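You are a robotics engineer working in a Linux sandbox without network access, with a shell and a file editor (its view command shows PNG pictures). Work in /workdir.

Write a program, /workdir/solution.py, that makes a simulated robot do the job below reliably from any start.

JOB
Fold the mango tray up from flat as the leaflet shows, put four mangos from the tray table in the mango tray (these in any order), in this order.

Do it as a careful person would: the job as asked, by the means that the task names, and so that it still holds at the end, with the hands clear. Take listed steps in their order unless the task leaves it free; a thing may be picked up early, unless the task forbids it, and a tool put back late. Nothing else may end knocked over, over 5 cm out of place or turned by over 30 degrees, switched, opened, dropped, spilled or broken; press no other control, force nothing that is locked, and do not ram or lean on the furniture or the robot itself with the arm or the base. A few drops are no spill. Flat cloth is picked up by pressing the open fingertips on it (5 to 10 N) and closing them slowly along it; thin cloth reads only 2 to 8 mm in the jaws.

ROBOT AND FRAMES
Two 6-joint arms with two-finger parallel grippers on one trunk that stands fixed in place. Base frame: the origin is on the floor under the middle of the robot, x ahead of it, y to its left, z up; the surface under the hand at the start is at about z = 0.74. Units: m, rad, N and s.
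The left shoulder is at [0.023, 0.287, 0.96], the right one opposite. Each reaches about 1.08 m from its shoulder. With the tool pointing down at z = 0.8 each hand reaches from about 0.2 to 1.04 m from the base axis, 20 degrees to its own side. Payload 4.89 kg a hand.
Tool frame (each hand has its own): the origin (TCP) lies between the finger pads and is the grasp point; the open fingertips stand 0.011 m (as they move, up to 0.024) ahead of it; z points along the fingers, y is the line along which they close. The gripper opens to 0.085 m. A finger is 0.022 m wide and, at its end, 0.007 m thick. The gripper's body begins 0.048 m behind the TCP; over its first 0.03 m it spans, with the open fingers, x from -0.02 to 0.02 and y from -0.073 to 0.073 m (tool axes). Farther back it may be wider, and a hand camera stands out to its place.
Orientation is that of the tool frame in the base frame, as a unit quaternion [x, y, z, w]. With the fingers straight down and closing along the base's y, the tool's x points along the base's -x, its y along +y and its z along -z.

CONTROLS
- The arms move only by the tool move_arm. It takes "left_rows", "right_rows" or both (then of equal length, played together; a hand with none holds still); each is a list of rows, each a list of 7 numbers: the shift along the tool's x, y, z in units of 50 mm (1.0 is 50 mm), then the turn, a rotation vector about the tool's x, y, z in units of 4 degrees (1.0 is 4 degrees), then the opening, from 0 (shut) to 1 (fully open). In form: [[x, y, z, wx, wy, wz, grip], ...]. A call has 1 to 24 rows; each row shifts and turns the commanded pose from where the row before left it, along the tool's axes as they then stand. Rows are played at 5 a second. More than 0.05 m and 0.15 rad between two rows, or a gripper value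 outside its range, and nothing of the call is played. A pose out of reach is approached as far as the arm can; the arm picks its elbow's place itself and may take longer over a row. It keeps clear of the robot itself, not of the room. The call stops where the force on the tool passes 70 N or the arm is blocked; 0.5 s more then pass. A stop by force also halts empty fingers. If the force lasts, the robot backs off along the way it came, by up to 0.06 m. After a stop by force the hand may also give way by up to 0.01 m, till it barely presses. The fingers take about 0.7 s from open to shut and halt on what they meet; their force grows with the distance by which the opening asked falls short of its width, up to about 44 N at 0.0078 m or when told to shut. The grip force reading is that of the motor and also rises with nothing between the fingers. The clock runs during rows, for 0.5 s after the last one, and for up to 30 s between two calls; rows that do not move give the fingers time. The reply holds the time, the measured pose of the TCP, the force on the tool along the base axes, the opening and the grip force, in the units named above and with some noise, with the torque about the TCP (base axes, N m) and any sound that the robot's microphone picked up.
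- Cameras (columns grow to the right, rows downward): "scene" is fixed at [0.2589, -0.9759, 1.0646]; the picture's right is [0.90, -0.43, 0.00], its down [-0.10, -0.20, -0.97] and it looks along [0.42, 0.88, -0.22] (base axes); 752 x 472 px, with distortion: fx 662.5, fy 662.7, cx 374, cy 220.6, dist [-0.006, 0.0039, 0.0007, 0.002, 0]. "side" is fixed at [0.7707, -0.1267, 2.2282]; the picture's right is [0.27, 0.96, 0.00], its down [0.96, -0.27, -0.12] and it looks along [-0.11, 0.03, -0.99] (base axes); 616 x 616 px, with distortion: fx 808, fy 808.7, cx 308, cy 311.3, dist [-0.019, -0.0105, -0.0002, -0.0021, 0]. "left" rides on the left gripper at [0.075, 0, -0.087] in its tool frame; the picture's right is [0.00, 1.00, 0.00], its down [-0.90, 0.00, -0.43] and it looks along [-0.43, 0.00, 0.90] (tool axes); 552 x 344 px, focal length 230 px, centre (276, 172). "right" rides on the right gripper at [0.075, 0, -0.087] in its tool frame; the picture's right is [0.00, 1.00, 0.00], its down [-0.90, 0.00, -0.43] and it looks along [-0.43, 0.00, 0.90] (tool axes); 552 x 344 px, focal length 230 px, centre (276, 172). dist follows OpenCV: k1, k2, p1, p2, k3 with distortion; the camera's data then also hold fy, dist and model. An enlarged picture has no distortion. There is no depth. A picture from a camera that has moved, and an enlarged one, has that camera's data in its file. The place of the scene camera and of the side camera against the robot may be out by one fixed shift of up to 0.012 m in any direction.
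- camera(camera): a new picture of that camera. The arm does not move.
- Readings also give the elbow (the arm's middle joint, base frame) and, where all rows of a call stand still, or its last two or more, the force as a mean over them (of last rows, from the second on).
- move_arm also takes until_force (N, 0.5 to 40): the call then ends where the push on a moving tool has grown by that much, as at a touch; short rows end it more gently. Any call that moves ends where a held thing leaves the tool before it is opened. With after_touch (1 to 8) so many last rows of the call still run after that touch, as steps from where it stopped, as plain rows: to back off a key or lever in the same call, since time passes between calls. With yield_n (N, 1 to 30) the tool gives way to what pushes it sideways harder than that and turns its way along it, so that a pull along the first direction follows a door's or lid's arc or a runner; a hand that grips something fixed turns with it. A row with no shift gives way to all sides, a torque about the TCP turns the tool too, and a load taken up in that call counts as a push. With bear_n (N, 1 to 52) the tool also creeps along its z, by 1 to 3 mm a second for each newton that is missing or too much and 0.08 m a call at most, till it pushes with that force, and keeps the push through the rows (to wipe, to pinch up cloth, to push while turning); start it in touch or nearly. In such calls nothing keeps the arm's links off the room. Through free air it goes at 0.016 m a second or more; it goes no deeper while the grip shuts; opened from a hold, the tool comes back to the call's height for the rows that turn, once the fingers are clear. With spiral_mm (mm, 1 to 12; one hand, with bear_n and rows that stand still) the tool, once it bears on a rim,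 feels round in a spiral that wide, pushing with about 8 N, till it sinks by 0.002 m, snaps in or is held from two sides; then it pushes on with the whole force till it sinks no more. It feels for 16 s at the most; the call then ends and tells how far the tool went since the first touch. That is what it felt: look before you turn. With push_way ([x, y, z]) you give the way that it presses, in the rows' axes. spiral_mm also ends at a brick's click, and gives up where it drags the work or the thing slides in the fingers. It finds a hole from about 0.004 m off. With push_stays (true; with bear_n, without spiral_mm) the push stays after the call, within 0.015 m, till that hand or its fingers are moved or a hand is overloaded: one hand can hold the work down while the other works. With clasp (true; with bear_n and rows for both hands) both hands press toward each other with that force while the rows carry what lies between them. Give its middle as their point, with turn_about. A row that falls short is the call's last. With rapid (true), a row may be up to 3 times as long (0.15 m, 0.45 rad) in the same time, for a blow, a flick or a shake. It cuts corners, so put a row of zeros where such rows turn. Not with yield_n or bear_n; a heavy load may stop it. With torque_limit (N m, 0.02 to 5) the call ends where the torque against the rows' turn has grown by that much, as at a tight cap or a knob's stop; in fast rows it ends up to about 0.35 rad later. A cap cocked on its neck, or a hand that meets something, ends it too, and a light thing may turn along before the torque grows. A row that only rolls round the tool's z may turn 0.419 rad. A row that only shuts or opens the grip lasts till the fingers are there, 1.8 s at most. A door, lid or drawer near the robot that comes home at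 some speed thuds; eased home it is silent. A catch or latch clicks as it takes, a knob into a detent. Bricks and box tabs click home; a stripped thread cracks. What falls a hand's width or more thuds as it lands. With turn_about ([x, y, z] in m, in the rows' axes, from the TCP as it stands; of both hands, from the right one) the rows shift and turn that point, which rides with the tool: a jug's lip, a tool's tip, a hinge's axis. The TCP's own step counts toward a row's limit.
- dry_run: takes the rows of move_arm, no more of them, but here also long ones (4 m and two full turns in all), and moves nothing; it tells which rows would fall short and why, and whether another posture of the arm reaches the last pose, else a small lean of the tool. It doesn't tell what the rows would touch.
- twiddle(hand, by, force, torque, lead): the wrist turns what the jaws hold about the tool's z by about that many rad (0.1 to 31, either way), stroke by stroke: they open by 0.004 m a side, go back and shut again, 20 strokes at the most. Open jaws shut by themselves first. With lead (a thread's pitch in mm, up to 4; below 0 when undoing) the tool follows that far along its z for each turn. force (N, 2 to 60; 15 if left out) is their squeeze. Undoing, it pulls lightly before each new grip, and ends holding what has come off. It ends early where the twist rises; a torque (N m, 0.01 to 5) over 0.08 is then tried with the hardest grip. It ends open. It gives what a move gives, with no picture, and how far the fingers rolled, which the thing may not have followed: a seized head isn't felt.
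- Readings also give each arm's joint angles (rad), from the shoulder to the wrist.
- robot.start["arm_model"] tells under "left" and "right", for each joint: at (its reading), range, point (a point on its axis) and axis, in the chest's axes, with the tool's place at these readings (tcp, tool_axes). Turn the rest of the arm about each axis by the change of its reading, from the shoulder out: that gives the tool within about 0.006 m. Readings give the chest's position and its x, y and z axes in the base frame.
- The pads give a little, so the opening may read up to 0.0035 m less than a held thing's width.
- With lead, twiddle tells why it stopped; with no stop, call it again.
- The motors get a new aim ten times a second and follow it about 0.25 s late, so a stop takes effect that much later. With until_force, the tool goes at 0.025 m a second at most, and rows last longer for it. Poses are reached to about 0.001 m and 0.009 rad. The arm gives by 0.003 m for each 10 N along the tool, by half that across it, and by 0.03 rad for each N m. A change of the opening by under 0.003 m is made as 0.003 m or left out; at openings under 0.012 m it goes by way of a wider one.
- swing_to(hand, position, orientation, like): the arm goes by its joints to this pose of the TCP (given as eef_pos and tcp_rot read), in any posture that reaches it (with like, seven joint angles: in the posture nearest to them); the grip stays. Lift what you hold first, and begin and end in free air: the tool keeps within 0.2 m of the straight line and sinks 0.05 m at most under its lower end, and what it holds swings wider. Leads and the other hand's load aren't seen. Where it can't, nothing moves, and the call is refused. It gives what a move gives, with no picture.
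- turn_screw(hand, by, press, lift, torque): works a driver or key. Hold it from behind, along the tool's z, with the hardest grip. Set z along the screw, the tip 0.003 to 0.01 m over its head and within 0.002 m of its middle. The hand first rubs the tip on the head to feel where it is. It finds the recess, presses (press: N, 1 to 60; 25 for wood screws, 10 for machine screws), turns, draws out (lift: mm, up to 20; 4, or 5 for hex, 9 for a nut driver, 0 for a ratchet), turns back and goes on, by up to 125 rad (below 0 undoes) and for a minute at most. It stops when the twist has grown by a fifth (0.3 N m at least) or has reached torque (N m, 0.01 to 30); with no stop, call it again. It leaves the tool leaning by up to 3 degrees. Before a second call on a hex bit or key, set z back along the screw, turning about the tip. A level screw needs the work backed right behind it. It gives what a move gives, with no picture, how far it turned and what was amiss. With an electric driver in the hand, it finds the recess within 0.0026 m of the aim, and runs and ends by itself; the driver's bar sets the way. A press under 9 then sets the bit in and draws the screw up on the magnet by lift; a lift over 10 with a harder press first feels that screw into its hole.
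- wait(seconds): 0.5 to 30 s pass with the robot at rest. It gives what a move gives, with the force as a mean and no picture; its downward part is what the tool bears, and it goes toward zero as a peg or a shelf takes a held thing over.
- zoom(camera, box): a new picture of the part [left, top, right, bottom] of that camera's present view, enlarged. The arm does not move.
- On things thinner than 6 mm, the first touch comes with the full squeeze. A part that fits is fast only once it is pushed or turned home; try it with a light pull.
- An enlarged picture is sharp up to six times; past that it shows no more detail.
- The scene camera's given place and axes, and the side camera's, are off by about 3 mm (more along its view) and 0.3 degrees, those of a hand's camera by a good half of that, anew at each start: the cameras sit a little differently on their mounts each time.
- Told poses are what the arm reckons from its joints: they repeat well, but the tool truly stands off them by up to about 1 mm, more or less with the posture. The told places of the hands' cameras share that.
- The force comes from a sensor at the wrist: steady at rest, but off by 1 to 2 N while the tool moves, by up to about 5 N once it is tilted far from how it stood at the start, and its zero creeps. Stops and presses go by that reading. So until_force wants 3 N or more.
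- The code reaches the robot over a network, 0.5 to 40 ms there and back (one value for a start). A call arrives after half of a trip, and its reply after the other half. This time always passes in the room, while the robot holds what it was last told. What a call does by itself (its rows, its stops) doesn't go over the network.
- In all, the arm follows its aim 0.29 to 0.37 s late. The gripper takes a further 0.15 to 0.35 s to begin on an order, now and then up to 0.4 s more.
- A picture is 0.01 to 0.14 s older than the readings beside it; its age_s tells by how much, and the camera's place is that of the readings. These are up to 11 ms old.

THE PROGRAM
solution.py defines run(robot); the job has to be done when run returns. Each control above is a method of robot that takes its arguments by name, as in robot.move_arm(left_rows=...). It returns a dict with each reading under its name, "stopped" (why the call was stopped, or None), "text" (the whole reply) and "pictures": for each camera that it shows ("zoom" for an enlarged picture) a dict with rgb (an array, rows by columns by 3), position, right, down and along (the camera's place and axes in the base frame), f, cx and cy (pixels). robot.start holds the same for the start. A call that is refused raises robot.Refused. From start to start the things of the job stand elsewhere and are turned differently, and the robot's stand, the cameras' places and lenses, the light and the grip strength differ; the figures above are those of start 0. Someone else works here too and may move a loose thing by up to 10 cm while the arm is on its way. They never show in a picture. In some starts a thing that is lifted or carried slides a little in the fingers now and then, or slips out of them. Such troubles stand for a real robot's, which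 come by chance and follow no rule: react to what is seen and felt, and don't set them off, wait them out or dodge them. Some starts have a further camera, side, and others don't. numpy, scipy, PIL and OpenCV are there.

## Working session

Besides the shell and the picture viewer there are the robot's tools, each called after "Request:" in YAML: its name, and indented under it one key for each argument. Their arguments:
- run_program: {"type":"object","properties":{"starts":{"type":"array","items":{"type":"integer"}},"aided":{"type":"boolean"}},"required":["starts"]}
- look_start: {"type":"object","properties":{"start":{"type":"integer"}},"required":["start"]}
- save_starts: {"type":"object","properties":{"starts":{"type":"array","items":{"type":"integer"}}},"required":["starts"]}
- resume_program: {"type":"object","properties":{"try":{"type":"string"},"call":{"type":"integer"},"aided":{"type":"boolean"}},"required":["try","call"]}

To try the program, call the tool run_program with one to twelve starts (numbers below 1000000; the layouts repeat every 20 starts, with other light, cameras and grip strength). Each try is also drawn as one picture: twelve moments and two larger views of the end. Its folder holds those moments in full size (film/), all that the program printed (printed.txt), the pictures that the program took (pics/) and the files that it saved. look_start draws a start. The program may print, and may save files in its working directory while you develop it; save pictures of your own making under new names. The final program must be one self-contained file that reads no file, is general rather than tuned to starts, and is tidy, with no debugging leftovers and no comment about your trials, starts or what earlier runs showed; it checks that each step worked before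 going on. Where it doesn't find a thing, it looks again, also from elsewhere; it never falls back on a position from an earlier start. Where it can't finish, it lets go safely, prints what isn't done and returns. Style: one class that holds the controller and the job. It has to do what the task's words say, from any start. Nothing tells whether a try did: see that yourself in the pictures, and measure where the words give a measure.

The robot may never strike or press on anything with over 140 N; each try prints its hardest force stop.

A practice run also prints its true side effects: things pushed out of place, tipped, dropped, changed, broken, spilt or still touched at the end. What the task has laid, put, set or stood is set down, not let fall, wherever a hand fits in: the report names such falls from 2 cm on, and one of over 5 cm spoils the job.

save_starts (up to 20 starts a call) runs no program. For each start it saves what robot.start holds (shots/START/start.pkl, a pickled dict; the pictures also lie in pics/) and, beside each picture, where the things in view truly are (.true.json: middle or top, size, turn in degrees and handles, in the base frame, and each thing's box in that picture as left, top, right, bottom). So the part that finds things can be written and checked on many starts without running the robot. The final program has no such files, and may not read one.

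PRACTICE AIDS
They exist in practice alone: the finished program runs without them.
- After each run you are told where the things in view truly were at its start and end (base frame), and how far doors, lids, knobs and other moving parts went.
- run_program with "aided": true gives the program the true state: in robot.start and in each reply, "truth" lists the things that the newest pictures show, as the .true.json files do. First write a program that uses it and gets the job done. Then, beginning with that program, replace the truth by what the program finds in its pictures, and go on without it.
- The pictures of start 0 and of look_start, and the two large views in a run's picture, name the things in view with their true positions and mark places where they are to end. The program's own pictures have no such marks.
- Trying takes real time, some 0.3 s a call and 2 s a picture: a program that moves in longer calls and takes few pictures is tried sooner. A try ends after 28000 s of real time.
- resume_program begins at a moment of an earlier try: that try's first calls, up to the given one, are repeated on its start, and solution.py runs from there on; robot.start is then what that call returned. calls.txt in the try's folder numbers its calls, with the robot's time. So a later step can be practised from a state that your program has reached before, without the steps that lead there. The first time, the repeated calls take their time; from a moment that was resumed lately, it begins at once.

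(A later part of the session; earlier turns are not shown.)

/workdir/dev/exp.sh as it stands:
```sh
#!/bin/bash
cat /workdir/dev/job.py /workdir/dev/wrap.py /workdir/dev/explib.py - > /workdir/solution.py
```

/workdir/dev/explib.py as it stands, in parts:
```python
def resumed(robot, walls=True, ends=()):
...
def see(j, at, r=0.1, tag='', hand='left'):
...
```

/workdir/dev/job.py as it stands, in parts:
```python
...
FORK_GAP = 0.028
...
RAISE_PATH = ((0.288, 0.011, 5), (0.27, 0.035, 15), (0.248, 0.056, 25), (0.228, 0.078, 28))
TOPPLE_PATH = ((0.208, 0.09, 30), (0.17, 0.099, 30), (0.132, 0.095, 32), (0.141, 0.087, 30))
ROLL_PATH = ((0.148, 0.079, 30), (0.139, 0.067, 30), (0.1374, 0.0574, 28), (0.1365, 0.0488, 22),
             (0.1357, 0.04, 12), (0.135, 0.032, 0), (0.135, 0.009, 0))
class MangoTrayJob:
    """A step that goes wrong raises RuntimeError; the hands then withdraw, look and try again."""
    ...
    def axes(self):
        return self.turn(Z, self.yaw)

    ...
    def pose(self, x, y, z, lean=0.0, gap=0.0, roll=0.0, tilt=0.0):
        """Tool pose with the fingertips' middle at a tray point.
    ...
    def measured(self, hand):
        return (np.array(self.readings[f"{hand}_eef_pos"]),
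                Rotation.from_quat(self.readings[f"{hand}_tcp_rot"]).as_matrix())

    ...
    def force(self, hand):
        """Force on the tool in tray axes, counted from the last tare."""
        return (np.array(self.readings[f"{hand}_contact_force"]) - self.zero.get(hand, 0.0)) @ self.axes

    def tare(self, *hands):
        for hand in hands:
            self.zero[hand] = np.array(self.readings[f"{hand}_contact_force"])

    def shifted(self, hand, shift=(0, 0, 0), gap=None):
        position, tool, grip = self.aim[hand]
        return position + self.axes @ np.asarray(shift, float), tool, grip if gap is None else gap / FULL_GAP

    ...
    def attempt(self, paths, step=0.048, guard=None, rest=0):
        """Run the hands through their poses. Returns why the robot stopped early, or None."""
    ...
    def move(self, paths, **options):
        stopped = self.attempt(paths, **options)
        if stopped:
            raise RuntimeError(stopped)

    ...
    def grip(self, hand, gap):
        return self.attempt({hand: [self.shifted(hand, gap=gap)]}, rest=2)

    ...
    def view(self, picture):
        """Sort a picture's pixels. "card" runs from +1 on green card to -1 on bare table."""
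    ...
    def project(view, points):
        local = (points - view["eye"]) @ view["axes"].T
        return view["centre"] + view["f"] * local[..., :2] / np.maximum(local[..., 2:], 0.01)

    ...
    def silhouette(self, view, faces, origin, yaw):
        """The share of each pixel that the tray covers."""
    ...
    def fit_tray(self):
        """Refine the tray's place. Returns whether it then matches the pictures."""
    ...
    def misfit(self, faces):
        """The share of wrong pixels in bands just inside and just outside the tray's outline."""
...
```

Request:
resume_program:
  try: "022_start16"
  call: 118
  aided: true

```text
start 16: the program ran to its end; ended at 240 s after 43 calls; force stops 0; side effects: shop tray left side is still touched; shop tray left inner is still touched; picture: runs/026_start16/film.png
truly, at the start (base frame, m): mango tray middle [0.587, -0.048, 0.741], turned -85.0 degrees; mango middle [0.525, 0.259, 0.765], turned -5.0 degrees; mango tray inside top [0.591, -0.048, 0.743], turned -85.0 degrees; mango middle [0.729, -0.432, 0.765], turned -42.0 degrees; mango middle [0.751, 0.351, 0.765], turned 21.0 degrees; mango middle [0.522, -0.429, 0.765], turned -21.0 degrees; mango tray left inner wall middle [0.565, 0.209, 0.741], turned to 0.0 degrees (shut 90.0, open 0.0); mango tray left wall top middle [0.568, 0.172, 0.741], turned to 0.0 degrees (shut 90.0, open 0.0); mango tray left back ear middle [0.681, 0.14, 0.741], turned to 0.0 degrees (shut 90.0, open 0.0); mango tray left outer wall middle [0.572, 0.134, 0.741], turned to 0.0 degrees (shut 90.0, open 0.0); mango tray right inner wall middle [0.61, -0.305, 0.741], turned to 0.0 degrees (shut 90.0, open 0.0); mango tray left front ear middle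 [0.463, 0.122, 0.741], turned to 0.0 degrees (shut 90.0, open 0.0); mango tray right wall top middle [0.607, -0.268, 0.741], turned to 0.0 degrees (shut 90.0, open 0.0); mango tray right front ear middle [0.494, -0.237, 0.741], turned to 0.0 degrees (shut 90.0, open 0.0); mango tray right outer wall middle [0.603, -0.231, 0.741], turned to 0.0 degrees (shut 90.0, open 0.0); mango tray back wall middle [0.698, -0.039, 0.741], turned to 0.0 degrees (shut 90.0, open 0.0)
truly, at the end (base frame, m): mango tray middle [0.591, -0.058, 0.751], turned -85.0 degrees; mango middle [0.486, 0.327, 0.765], turned -6.0 degrees; mango tray inside top [0.595, -0.058, 0.752], turned -85.0 degrees; mango middle [0.729, -0.432, 0.765], turned -42.0 degrees; mango middle [0.751, 0.351, 0.765], turned 21.0 degrees; mango middle [0.522, -0.429, 0.765], turned -21.0 degrees; mango tray left outer wall middle [0.578, 0.089, 0.785], turned to 90.4 degrees (shut 90.0, open 0.0); mango tray left inner wall middle [0.579, 0.083, 0.788], turned to 120.4 degrees (shut 90.0, open 0.0); mango tray left wall top middle [0.579, 0.086, 0.821], turned to 59.2 degrees (shut 90.0, open 0.0); mango tray left back ear middle [0.622, 0.09, 0.786], turned to 90.0 degrees (shut 90.0, open 0.0); mango tray left front ear middle [0.535, 0.083, 0.785], turned to 90.0 degrees (shut 90.0, open 0.0); mango tray back wall middle [0.67, -0.051, 0.785], turned to 86.0 degrees (shut 90.0, open 0.0); mango tray front wall middle [0.513, -0.065, 0.785], turned to 86.5 degrees (shut 90.0, open 0.0); mango tray right back ear middle [0.647, -0.201, 0.787], turned to 85.8 degrees (shut 90.0, open 0.0); mango tray right front ear middle [0.56, -0.21, 0.786], turned to 83.8 degrees (shut 90.0, open 0.0); mango tray right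 outer wall middle [0.607, -0.241, 0.751], turned to 0.2 degrees (shut 90.0, open 0.0)
truly, parts that move: mango tray left inner wall turns from 90 (shut) to 0 (open) degrees: 0 at the start, 0 to 134 on the way, 120.4 at the end; mango tray left wall top turns from 90 (shut) to 0 (open) degrees: 0 at the start, -0.1 to 60.4 on the way, 59.2 at the end; mango tray left back ear turns from 90 (shut) to 0 (open) degrees: 0 at the start, 0 to 90 on the way, 90 at the end; mango tray left outer wall turns from 90 (shut) to 0 (open) degrees: 0 at the start, 0 to 90.4 on the way, 90.4 at the end; mango tray right inner wall turns from 90 (shut) to 0 (open) degrees: 0 at the start, 0 to 0 on the way, 0 at the end; mango tray left front ear turns from 90 (shut) to 0 (open) degrees: 0 at the start, 0 to 90 on the way, 90 at the end; mango tray right wall top turns from 90 (shut) to 0 (open) degrees: 0 at the start, 0 to 0 on the way, 0 at the end; mango tray right front ear turns from 90 (shut) to 0 (open) degrees: 0 at the start, 0 to 84.4 on the way, 83.8 at the end
 liw=134 low=90 lwt=25 [  1. 135.  11.] [0. 2. 6.] g29.5 0
sq liw=121 low=90 lwt=58 [  1. 135.   9.] [ 0.  0. -0.] g9.3 0
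press liw=120 low=90 lwt=59 [  1. 135.   4.] [ 0. -0.  2.] g9.3 0
press liw=120 low=90 lwt=59 [  1. 135.   4.] [-2.  1. 10.] g9.3 0
press liw=120 low=90 lwt=60 [  1. 135.   4.] [-4.  3. 19.] g9.3 0
press liw=119 low=90 lwt=60 [  1. 135.   3.] [-6.  4. 27.] g9.3 0
open liw=113 low=89 lwt=45 [  1. 135.  10.] [ 0. -0.  0.] g35.7 0
sq liw=121 low=90 lwt=58 [  0. 135.  20.] [ 0.  0. -0.] g9.3 0
press liw=121 low=90 lwt=59 [  0. 135.  14.] [-0. -0. -0.] g9.3 0
press liw=121 low=90 lwt=59 [  0. 135.   8.] [-0.  0.  0.] g9.3 0
press liw=120 low=90 lwt=59 [  1. 135.   5.] [-1.  0.  5.] g9.3 0
press liw=120 low=90 lwt=60 [  1. 135.   5.] [-7.  3. 23.] g9.3 0
open liw=113 low=89 lwt=46 [  1. 135.   9.] [-1. -0.  0.] g35.7 0
sq liw=121 low=90 lwt=59 [  0. 135.  38.] [-0. -0. -1.] g9.3 0
press liw=121 low=90 lwt=59 [  1. 136.  32.] [-0.  0.  0.] g9.3 0
press liw=120 low=90 lwt=59 [  1. 136.  26.] [-0.  0. -0.] g9.3 0
press liw=120 low=90 lwt=59 [  0. 135.  20.] [ 0. -0. -1.] g9.3 0
press liw=120 low=90 lwt=59 [  0. 135.  14.] [-1.  0.  0.] g9.3 0
```

```bash
cd /workdir && dev/exp.sh <<'E'
def run(robot):
    j = resumed(robot); w = 'left'; end = 1
    def fork(path, gap=FORK_GAP): return [j.pose(0, end * y, z, end * lean, gap) for y, z, lean in path]
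    j.tare(w)
    j.attempt({w: fork(RAISE_PATH, 0.0) + fork(TOPPLE_PATH)}, step=0.01)
    j.attempt({w: fork(ROLL_PATH[:-1]) + [j.pose(-0.03, 0.135, z, 0, FORK_GAP, tilt=28) for z in (0.032, 0.02)]}, step=0.008); see(j, (0, 0.15, 0.06), 0.1)
    p, t = j.measured('right'); j.move({'right': [(p + Z * 0.1, t, 0.0)]})
    j.grip(w, 0.0); see(j, (0, 0.15, 0.06), 0.1, 'sq')
    j.grip(w, 0.0125); see(j, (0, 0.15, 0.06), 0.1, 'relax')
    for k in range(9):
        j.attempt({w: [j.shifted(w, -Z * 0.003)]}); see(j, (0, 0.15, 0.06), 0.1, 'press')
        if j.force(w)[2] > 42: break
    j.grip(w, 0.0); see(j, (0, 0.15, 0.06), 0.1, 'sq')
    j.grip(w, 0.0125); see(j, (0, 0.15, 0.06), 0.1, 'relax')
    j.attempt({w: [j.pose(-0.03, 0.135, 0.025, 0, 0.03, tilt=28)]}, rest=3); see(j, (0, 0.15, 0.06), 0.1, 'open')
E
```

```text
(no output)
```

Request:
resume_program:
  try: "022_start16"
  call: 118
  aided: true

```text
start 16: the program ran to its end; ended at 232 s after 33 calls; force stops 0; side effects: shop tray left inner is still touched; shop tray left side is still touched; picture: runs/027_start16/film.png
truly, at the start (base frame, m): mango tray middle [0.587, -0.048, 0.741], turned -85.0 degrees; mango middle [0.525, 0.259, 0.765], turned -5.0 degrees; mango tray inside top [0.591, -0.048, 0.743], turned -85.0 degrees; mango middle [0.729, -0.432, 0.765], turned -42.0 degrees; mango middle [0.751, 0.351, 0.765], turned 21.0 degrees; mango middle [0.522, -0.429, 0.765], turned -21.0 degrees; mango tray left inner wall middle [0.565, 0.209, 0.741], turned to 0.0 degrees (shut 90.0, open 0.0); mango tray left wall top middle [0.568, 0.172, 0.741], turned to 0.0 degrees (shut 90.0, open 0.0); mango tray left back ear middle [0.681, 0.14, 0.741], turned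 to 0.0 degrees (shut 90.0, open 0.0); mango tray left outer wall middle [0.572, 0.134, 0.741], turned to 0.0 degrees (shut 90.0, open 0.0); mango tray right inner wall middle [0.61, -0.305, 0.741], turned to 0.0 degrees (shut 90.0, open 0.0); mango tray left front ear middle [0.463, 0.122, 0.741], turned to 0.0 degrees (shut 90.0, open 0.0); mango tray right wall top middle [0.607, -0.268, 0.741], turned to 0.0 degrees (shut 90.0, open 0.0); mango tray right front ear middle [0.494, -0.237, 0.741], turned to 0.0 degrees (shut 90.0, open 0.0); mango tray right outer wall middle [0.603, -0.231, 0.741], turned to 0.0 degrees (shut 90.0, open 0.0); mango tray back wall middle [0.698, -0.039, 0.741], turned to 0.0 degrees (shut 90.0, open 0.0)
truly, at the end (base frame, m): mango tray middle [0.59, -0.05, 0.742], turned -84.0 degrees; mango middle [0.486, 0.327, 0.765], turned -6.0 degrees; mango tray inside top [0.594, -0.05, 0.744], turned -84.0 degrees; mango middle [0.729, -0.432, 0.765], turned -42.0 degrees; mango middle [0.751, 0.351, 0.765], turned 21.0 degrees; mango middle [0.522, -0.429, 0.765], turned -21.0 degrees; mango tray left inner wall middle [0.575, 0.081, 0.784], turned to 109.0 degrees (shut 90.0, open 0.0); mango tray left outer wall middle [0.574, 0.098, 0.778], turned to 89.0 degrees (shut 90.0, open 0.0); mango tray left front ear middle [0.531, 0.089, 0.778], turned to 89.6 degrees (shut 90.0, open 0.0); mango tray left wall top middle [0.574, 0.095, 0.814], turned to 51.7 degrees (shut 90.0, open 0.0); mango tray left back ear middle [0.618, 0.099, 0.779], turned to 89.5 degrees (shut 90.0, open 0.0); mango tray front wall middle [0.512, -0.059, 0.777], turned to 86.8 degrees (shut 90.0, open 0.0); mango tray back wall middle [0.669, -0.042, 0.777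], turned to 85.8 degrees (shut 90.0, open 0.0); mango tray right back ear middle [0.65, -0.192, 0.777], turned to 86.1 degrees (shut 90.0, open 0.0); mango tray right front ear middle [0.563, -0.203, 0.777], turned to 84.1 degrees (shut 90.0, open 0.0); mango tray right outer wall middle [0.611, -0.232, 0.741], turned to 0.3 degrees (shut 90.0, open 0.0)
truly, parts that move: mango tray left inner wall turns from 90 (shut) to 0 (open) degrees: 0 at the start, 0 to 135.7 on the way, 109 at the end; mango tray left wall top turns from 90 (shut) to 0 (open) degrees: 0 at the start, -0.1 to 70.4 on the way, 51.7 at the end; mango tray left back ear turns from 90 (shut) to 0 (open) degrees: 0 at the start, 0 to 90 on the way, 89.5 at the end; mango tray left outer wall turns from 90 (shut) to 0 (open) degrees: 0 at the start, 0 to 90.4 on the way, 89 at the end; mango tray right inner wall turns from 90 (shut) to 0 (open) degrees: 0 at the start, 0 to 0 on the way, 0 at the end; mango tray left front ear turns from 90 (shut) to 0 (open) degrees: 0 at the start, 0 to 90.1 on the way, 89.6 at the end; mango tray right wall top turns from 90 (shut) to 0 (open) degrees: 0 at the start, 0 to 0 on the way, 0 at the end; mango tray right front ear turns from 90 (shut) to 0 (open) degrees: 0 at the start, 0 to 84.4 on the way, 84.1 at the end
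 liw=136 low=90 lwt=22 [-29. 135.  23.] [1. 2. 8.] g29.5 0
sq liw=121 low=90 lwt=58 [-29. 135.  19.] [ 0.  0. -1.] g9.3 0
relax liw=124 low=90 lwt=50 [-29. 135.  19.] [ 0. -0. -1.] g14.3 0
press liw=123 low=90 lwt=52 [-29. 135.  17.] [-1.  1.  4.] g13.9 0
press liw=122 low=90 lwt=52 [-29. 135.  17.] [-3.  1. 10.] g13.9 0
press liw=121 low=90 lwt=54 [-28. 135.  16.] [-5.  4. 16.] g13.6 0
press liw=114 low=90 lwt=62 [-28. 135.  15.] [-4.  3. 20.] g13.6 0
press liw=106 low=90 lwt=70 [-28. 135.  14.] [-5.  3. 26.] g13.9 0
press liw=105 low=90 lwt=70 [-27. 134.  14.] [-7.  4. 33.] g13.9 0
press liw=105 low=90 lwt=70 [-26. 134.  13.] [-9.  5. 39.] g13.9 0
press liw=106 low=90 lwt=70 [-24. 134.  13.] [-2.  1.  5.] g13.9 0
press liw=107 low=90 lwt=69 [-24. 134.  13.] [-4.  1.  9.] g13.3 0
sq liw=112 low=90 lwt=68 [-24. 134.  13.] [-4.  2. 12.] g9.6 0
relax liw=113 low=90 lwt=65 [-24. 134.  14.] [-0.  0.  1.] g12.4 0
open liw=109 low=89 lwt=52 [-30. 135.  25.] [ 1.  0. -1.] g30.7 0
```

```bash
cd /workdir && grep -n "STOP" runs/02[3-7]*/log.txt | cut -c1-260; tail -12 runs/027_start16/log.txt | cut -c1-200
```

```text
runs/024_start16/log.txt:15:  #28 t226 move_ n1 L[-17 135  11] F[0 1 2] g11.2/2 r[ -1 -43  86] F[ 0  0 -1] g0.0/14 STOP stopped in row 1 (left hand): the held thing left the tool; the commanded pose is now the 
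runs/027_start16/log.txt:13:  #24 t225 move_ n1 L[-24 134  13] F[-2  1  5] g13.9/3 r[ -1 -43  86] F[ 0  0 -1] g0.0/14 STOP stopped in row 1 (left hand): the held thing left the tool; the commanded pose is now the 
  #10 t218 move_ n1 L[-29 135  17] F[-1  1  4] g13.9/4 r[ -1 -43  86] F[ 0  0 -1] g0.0/14 
  #12 t218 move_ n1 L[-29 135  17] F[-3  1 10] g13.9/3 r[ -1 -43  86] F[ 0  0 -1] g0.0/14 
  #14 t220 move_ n1 L[-28 135  16] F[-5  4 16] g13.6/3 r[ -1 -43  87] F[ 0  0 -1] g0.0/15 
  #16 t220 move_ n1 L[-28 135  15] F[-4  3 20] g13.6/3 r[ -1 -43  87] F[ 0  0 -1] g0.0/14 
  #18 t221 move_ n1 L[-28 135  14] F[-5  3 26] g13.9/4 r[ -1 -43  87] F[ 1  0 -1] g0.0/14 
  #20 t222 move_ n1 L[-27 134  14] F[-7  4 33] g13.9/4 r[ -1 -43  87] F[ 1  0 -1] g0.0/14 
  #22 t223 move_ n1 L[-26 134  13] F[-9  5 39] g13.9/4 r[ -2 -43  87] F[ 0  0 -1] g0.0/14 
  #24 t225 move_ n1 L[-24 134  13] F[-2  1  5] g13.9/3 r[ -1 -43  86] F[ 0  0 -1] g0.0/14 STOP stopped in row 1 (left hand): the held thing left the tool; the commanded pose is now the 
  #26 t226 move_ n1 L[-24 134  13] F[-4  1  9] g13.3/2 r[ -1 -43  86] F[1 0 0] g0.0/14 
  #28 t228 move_ n3 L[-24 134  13] F[-4  2 12] g9.6/25 r[ -1 -43  86] F[0 0 0] g0.0/14 
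  #30 t230 move_ n3 L[-24 134  14] F[0 0 1] g12.4/0 r[ -1 -43  86] F[ 0  0 -1] g0.0/14 
  #32 t232 move_ n4 L[-30 135  25] F[ 1  0 -1] g30.7/1 r[ -1 -43  86] F[0 0 0] g0.0/14 
```

```bash
cd /workdir && cat > dev/cls.py <<'E'
import sys,json,numpy as np,cv2,pickle
from PIL import Image
sys.path.insert(0,'/workdir/dev'); import job
class R: Refused=ValueError
r=R(); r.start=pickle.load(open('/workdir/shots/0/start.pkl','rb')); j=job.MangoTrayJob(r)
def load(f):
    d=json.load(open(f[:-4]+'.json')); d=d.get('camera',d) if isinstance(d.get('camera'),dict) else d
    d['rgb']=np.array(Image.open(f).convert('RGB')); return d
if __name__=='__main__':
    rows=[]
    for f in sys.argv[1:]:
        p=load(f); v=j.view(p); c=v['card']
        im=np.full(c.shape+(3,),128,np.uint8); im[c>0.5]=(0,200,0); im[c<-0.5]=(150,80,0); im[v['net']>0]=(255,255,0)
        rows.append(np.hstack([p['rgb'],im]))
    Image.fromarray(np.vstack(rows)).save('/workdir/pics/s.png')
E
ls runs/022_start16/pics | grep png | tr '\n' ' '; cat runs/022_start16/pics/000_left.json | head -c 600
```

```text
000_left.png 000_right.png 000_scene.png 000_side.png 002_left.png 003_right.png 005_left.png 020_left.png 021_right.png 023_left.png 024_right.png 051_left.png 052_right.png 054_left.png 055_right.png 079_left.png 080_right.png 082_left.png 083_right.png 100_left.png 101_right.png 104_left.png 105_right.png 128_left.png 129_right.png 131_left.png 132_right.png 174_scene.png 178_left.png 179_right.png 181_left.png 182_right.png 185_left.png 186_right.png {"position": [0.5493, 0.2051, 1.1014], "right": [-0.0005, 1.0, -0.0004], "down": [0.9024, 0.0007, 0.431], "along": [0.431, -0.0002, -0.9024], "f": 230.5, "cx": 276.0, "cy": 172.0, "age_s": 0.048}
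```

```bash
cd /workdir && python3 dev/cls.py runs/022_start16/pics/{128_left,129_right,131_left}.png
```

```text
(no output)
```

View /workdir/pics/s.png

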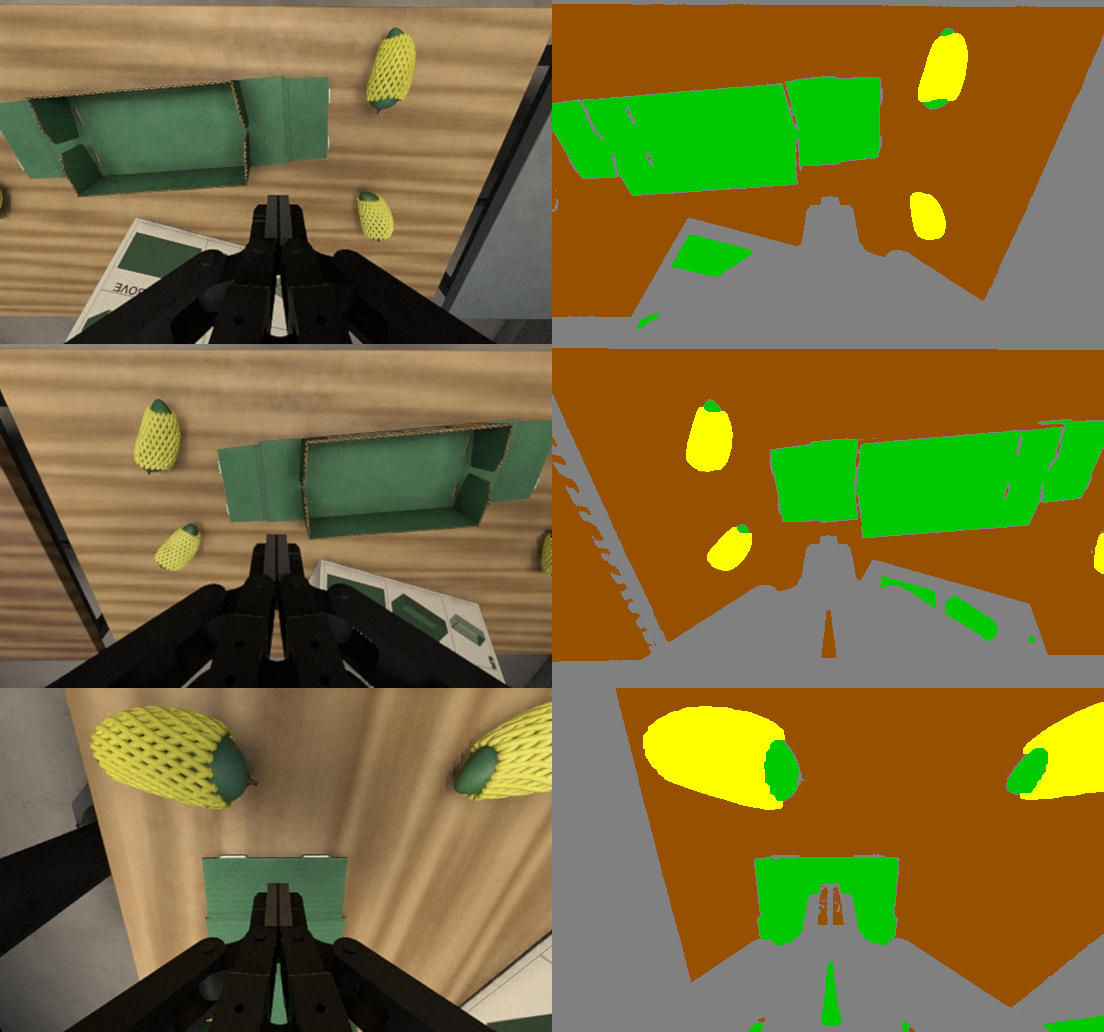

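```bash
cd /workdir && cat > dev/ovl.py <<'E'
import sys; sys.path.insert(0,'/workdir/dev')
from cls import *
def overlay(files,origin,yaw,shape={},out='/workdir/pics/s.png',fit=True):
    j.origin=np.array(origin); j.yaw=yaw; j.shape.update(shape)
    ps=[load(f) for f in files]; j.views=[j.view(p) for p in ps]
    if fit: j.fit_tray()
    faces=[j.faces(v,j.shape) for v in j.views]; print(j.origin,j.yaw,j.misfit(faces))
    rows=[]
    for p,v,f in zip(ps,j.views,faces):
        mask=(j.silhouette(v,f,j.origin,j.yaw)>0.5).astype(np.uint8)
        depth=cv2.distanceTransform(mask,cv2.DIST_L2,3)-cv2.distanceTransform(1-mask,cv2.DIST_L2,3); depth*=(v['eye'][2]-j.origin[2])/v['f']
        wrong=(np.sign(depth)*v['card']<-0.5)&(abs(depth)>0.004)&(abs(depth)<0.016)
        im=p['rgb'].copy(); im[wrong]=(255,0,0); im=cv2.resize(im,None,fx=2,fy=2,interpolation=cv2.INTER_CUBIC)
        for q in f: cv2.polylines(im,[np.rint(16*(2*j.project(v,j.origin+q@j.axes.T)+0.5)).astype(np.int32)],True,(255,0,255),1,cv2.LINE_AA,4)
        rows.append(im[:500])
    Image.fromarray(np.vstack(rows)).save(out)
E
python3 - <<'E'
import sys; sys.path.insert(0,'/workdir/dev')
from ovl import *
sh={k:86 for k in j.shape if k[0]!='end'}
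overlay(['/workdir/runs/022_start16/pics/128_left.png','/workdir/runs/022_start16/pics/129_right.png'],[0.592,-0.047,0.74],4.7,sh)
E
```

```text
[ 0.59166425 -0.04715731  0.74      ] 4.730755181055975 0.1481979817395483
```

View /workdir/pics/s.png

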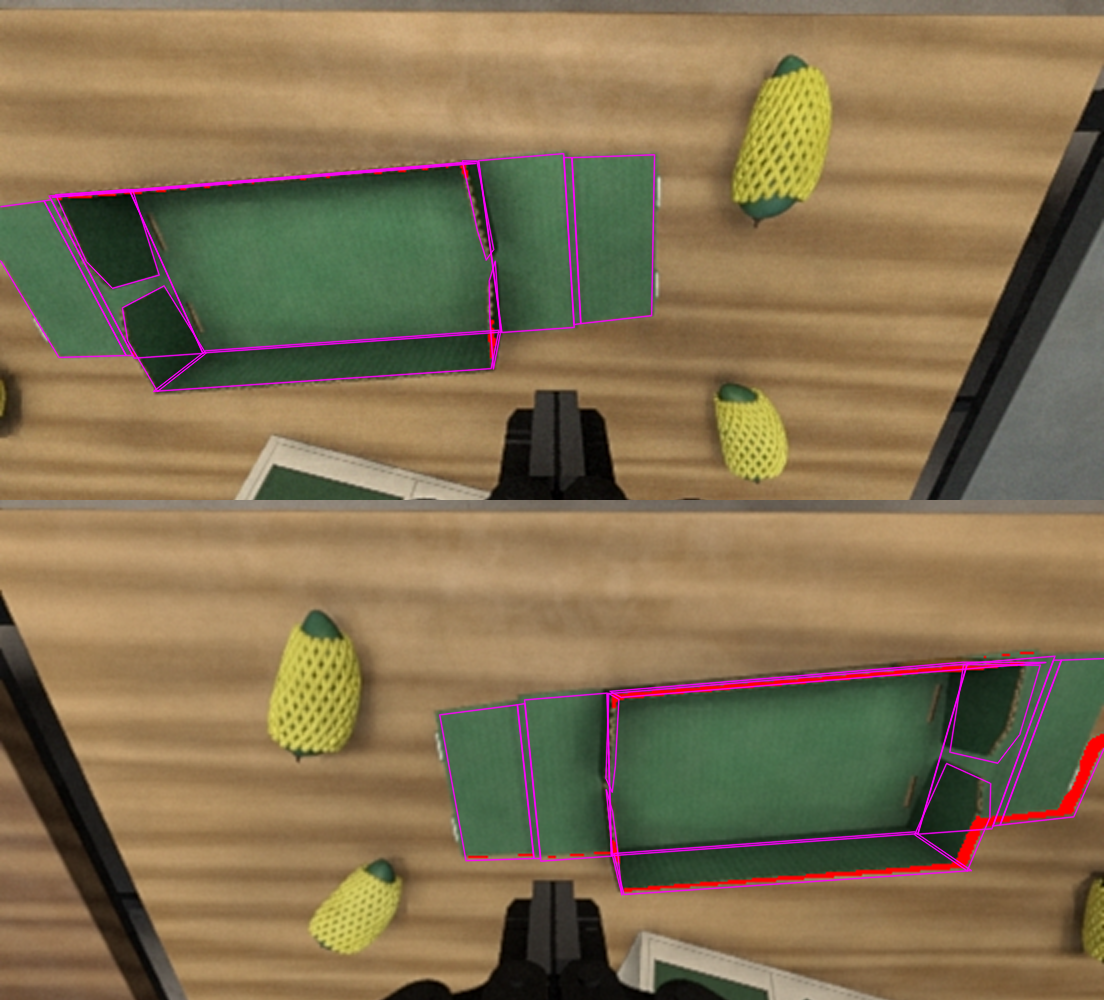

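```bash
cd /workdir && cat runs/022_start16/pics/129_right.json; echo; python3 - <<'E'
import pickle
for k in range(20):
    s=pickle.load(open(f'/workdir/shots/{k}/start.pkl','rb'))
    print(k,[(c,{a:b for a,b in p.items() if a not in('rgb','position','right','down','along','age_s')},p['rgb'].shape[:2]) for c,p in s['pictures'].items() if c in('left','right')], 'side' in s['pictures'])
E
```

```text
{"position": [0.4741, -0.2485, 1.146], "right": [-0.0039, 1.0, 0.004], "down": [0.9016, 0.0018, 0.4326], "along": [0.4326, 0.0053, -0.9015], "f": 230.5, "cx": 276.0, "cy": 172.0, "age_s": 0.043}
0 [('right', {'f': 230.5, 'cx': 276.0, 'cy': 172.0}, (344, 552)), ('left', {'f': 230.5, 'cx': 276.0, 'cy': 172.0}, (344, 552))] True
1 [('right', {'f': 230.5, 'cx': 276.0, 'cy': 172.0}, (344, 552)), ('left', {'f': 230.5, 'cx': 276.0, 'cy': 172.0}, (344, 552))] True
2 [('right', {'f': 230.5, 'cx': 276.0, 'cy': 172.0}, (344, 552)), ('left', {'f': 230.5, 'cx': 276.0, 'cy': 172.0}, (344, 552))] True
3 [('right', {'f': 230.5, 'cx': 276.0, 'cy': 172.0}, (344, 552)), ('left', {'f': 230.5, 'cx': 276.0, 'cy': 172.0}, (344, 552))] True
4 [('right', {'f': 230.5, 'cx': 276.0, 'cy': 172.0}, (344, 552)), ('left', {'f': 230.5, 'cx': 276.0, 'cy': 172.0}, (344, 552))] True
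5 [('right', {'f': 230.5, 'cx': 276.0, 'cy': 172.0}, (344, 552)), ('left', {'f': 230.5, 'cx': 276.0, 'cy': 172.0}, (344, 552))] True
6 [('right', {'f': 230.5, 'cx': 276.0, 'cy': 172.0}, (344, 552)), ('left', {'f': 230.5, 'cx': 276.0, 'cy': 172.0}, (344, 552))] True
7 [('right', {'f': 230.5, 'cx': 276.0, 'cy': 172.0}, (344, 552)), ('left', {'f': 230.5, 'cx': 276.0, 'cy': 172.0}, (344, 552))] True
8 [('right', {'f': 230.5, 'cx': 276.0, 'cy': 172.0}, (344, 552)), ('left', {'f': 230.5, 'cx': 276.0, 'cy': 172.0}, (344, 552))] True
9 [('right', {'f': 230.5, 'cx': 276.0, 'cy': 172.0}, (344, 552)), ('left', {'f': 230.5, 'cx': 276.0, 'cy': 172.0}, (344, 552))] True
10 [('right', {'f': 230.5, 'cx': 276.0, 'cy': 172.0}, (344, 552)), ('left', {'f': 230.5, 'cx': 276.0, 'cy': 172.0}, (344, 552))] True
11 [('right', {'f': 230.5, 'cx': 276.0, 'cy': 172.0}, (344, 552)), ('left', {'f': 230.5, 'cx': 276.0, 'cy': 172.0}, (344, 552))] True
12 [('right', {'f': 230.5, 'cx': 276.0, 'cy': 172.0}, (344, 552)), ('left', {'f': 230.5, 'cx': 276.0, 'cy': 172.0}, (344, 552))] True
13 [('right', {'f': 230.5, 'cx': 276.0, 'cy': 172.0}, (344, 552)), ('left', {'f': 230.5, 'cx': 276.0, 'cy': 172.0}, (344, 552))] True
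14 [('right', {'f': 230.5, 'cx': 276.0, 'cy': 172.0}, (344, 552)), ('left', {'f': 230.5, 'cx': 276.0, 'cy': 172.0}, (344, 552))] True
15 [('right', {'f': 230.5, 'cx': 276.0, 'cy': 172.0}, (344, 552)), ('left', {'f': 230.5, 'cx': 276.0, 'cy': 172.0}, (344, 552))] True
16 [('right', {'f': 230.5, 'cx': 276.0, 'cy': 172.0}, (344, 552)), ('left', {'f': 230.5, 'cx': 276.0, 'cy': 172.0}, (344, 552))] True
17 [('right', {'f': 230.5, 'cx': 276.0, 'cy': 172.0}, (344, 552)), ('left', {'f': 230.5, 'cx': 276.0, 'cy': 172.0}, (344, 552))] True
18 [('right', {'f': 230.5, 'cx': 276.0, 'cy': 172.0}, (344, 552)), ('left', {'f': 230.5, 'cx': 276.0, 'cy': 172.0}, (344, 552))] True
19 [('right', {'f': 230.5, 'cx': 276.0, 'cy': 172.0}, (344, 552)), ('left', {'f': 230.5, 'cx': 276.0, 'cy': 172.0}, (344, 552))] True
```

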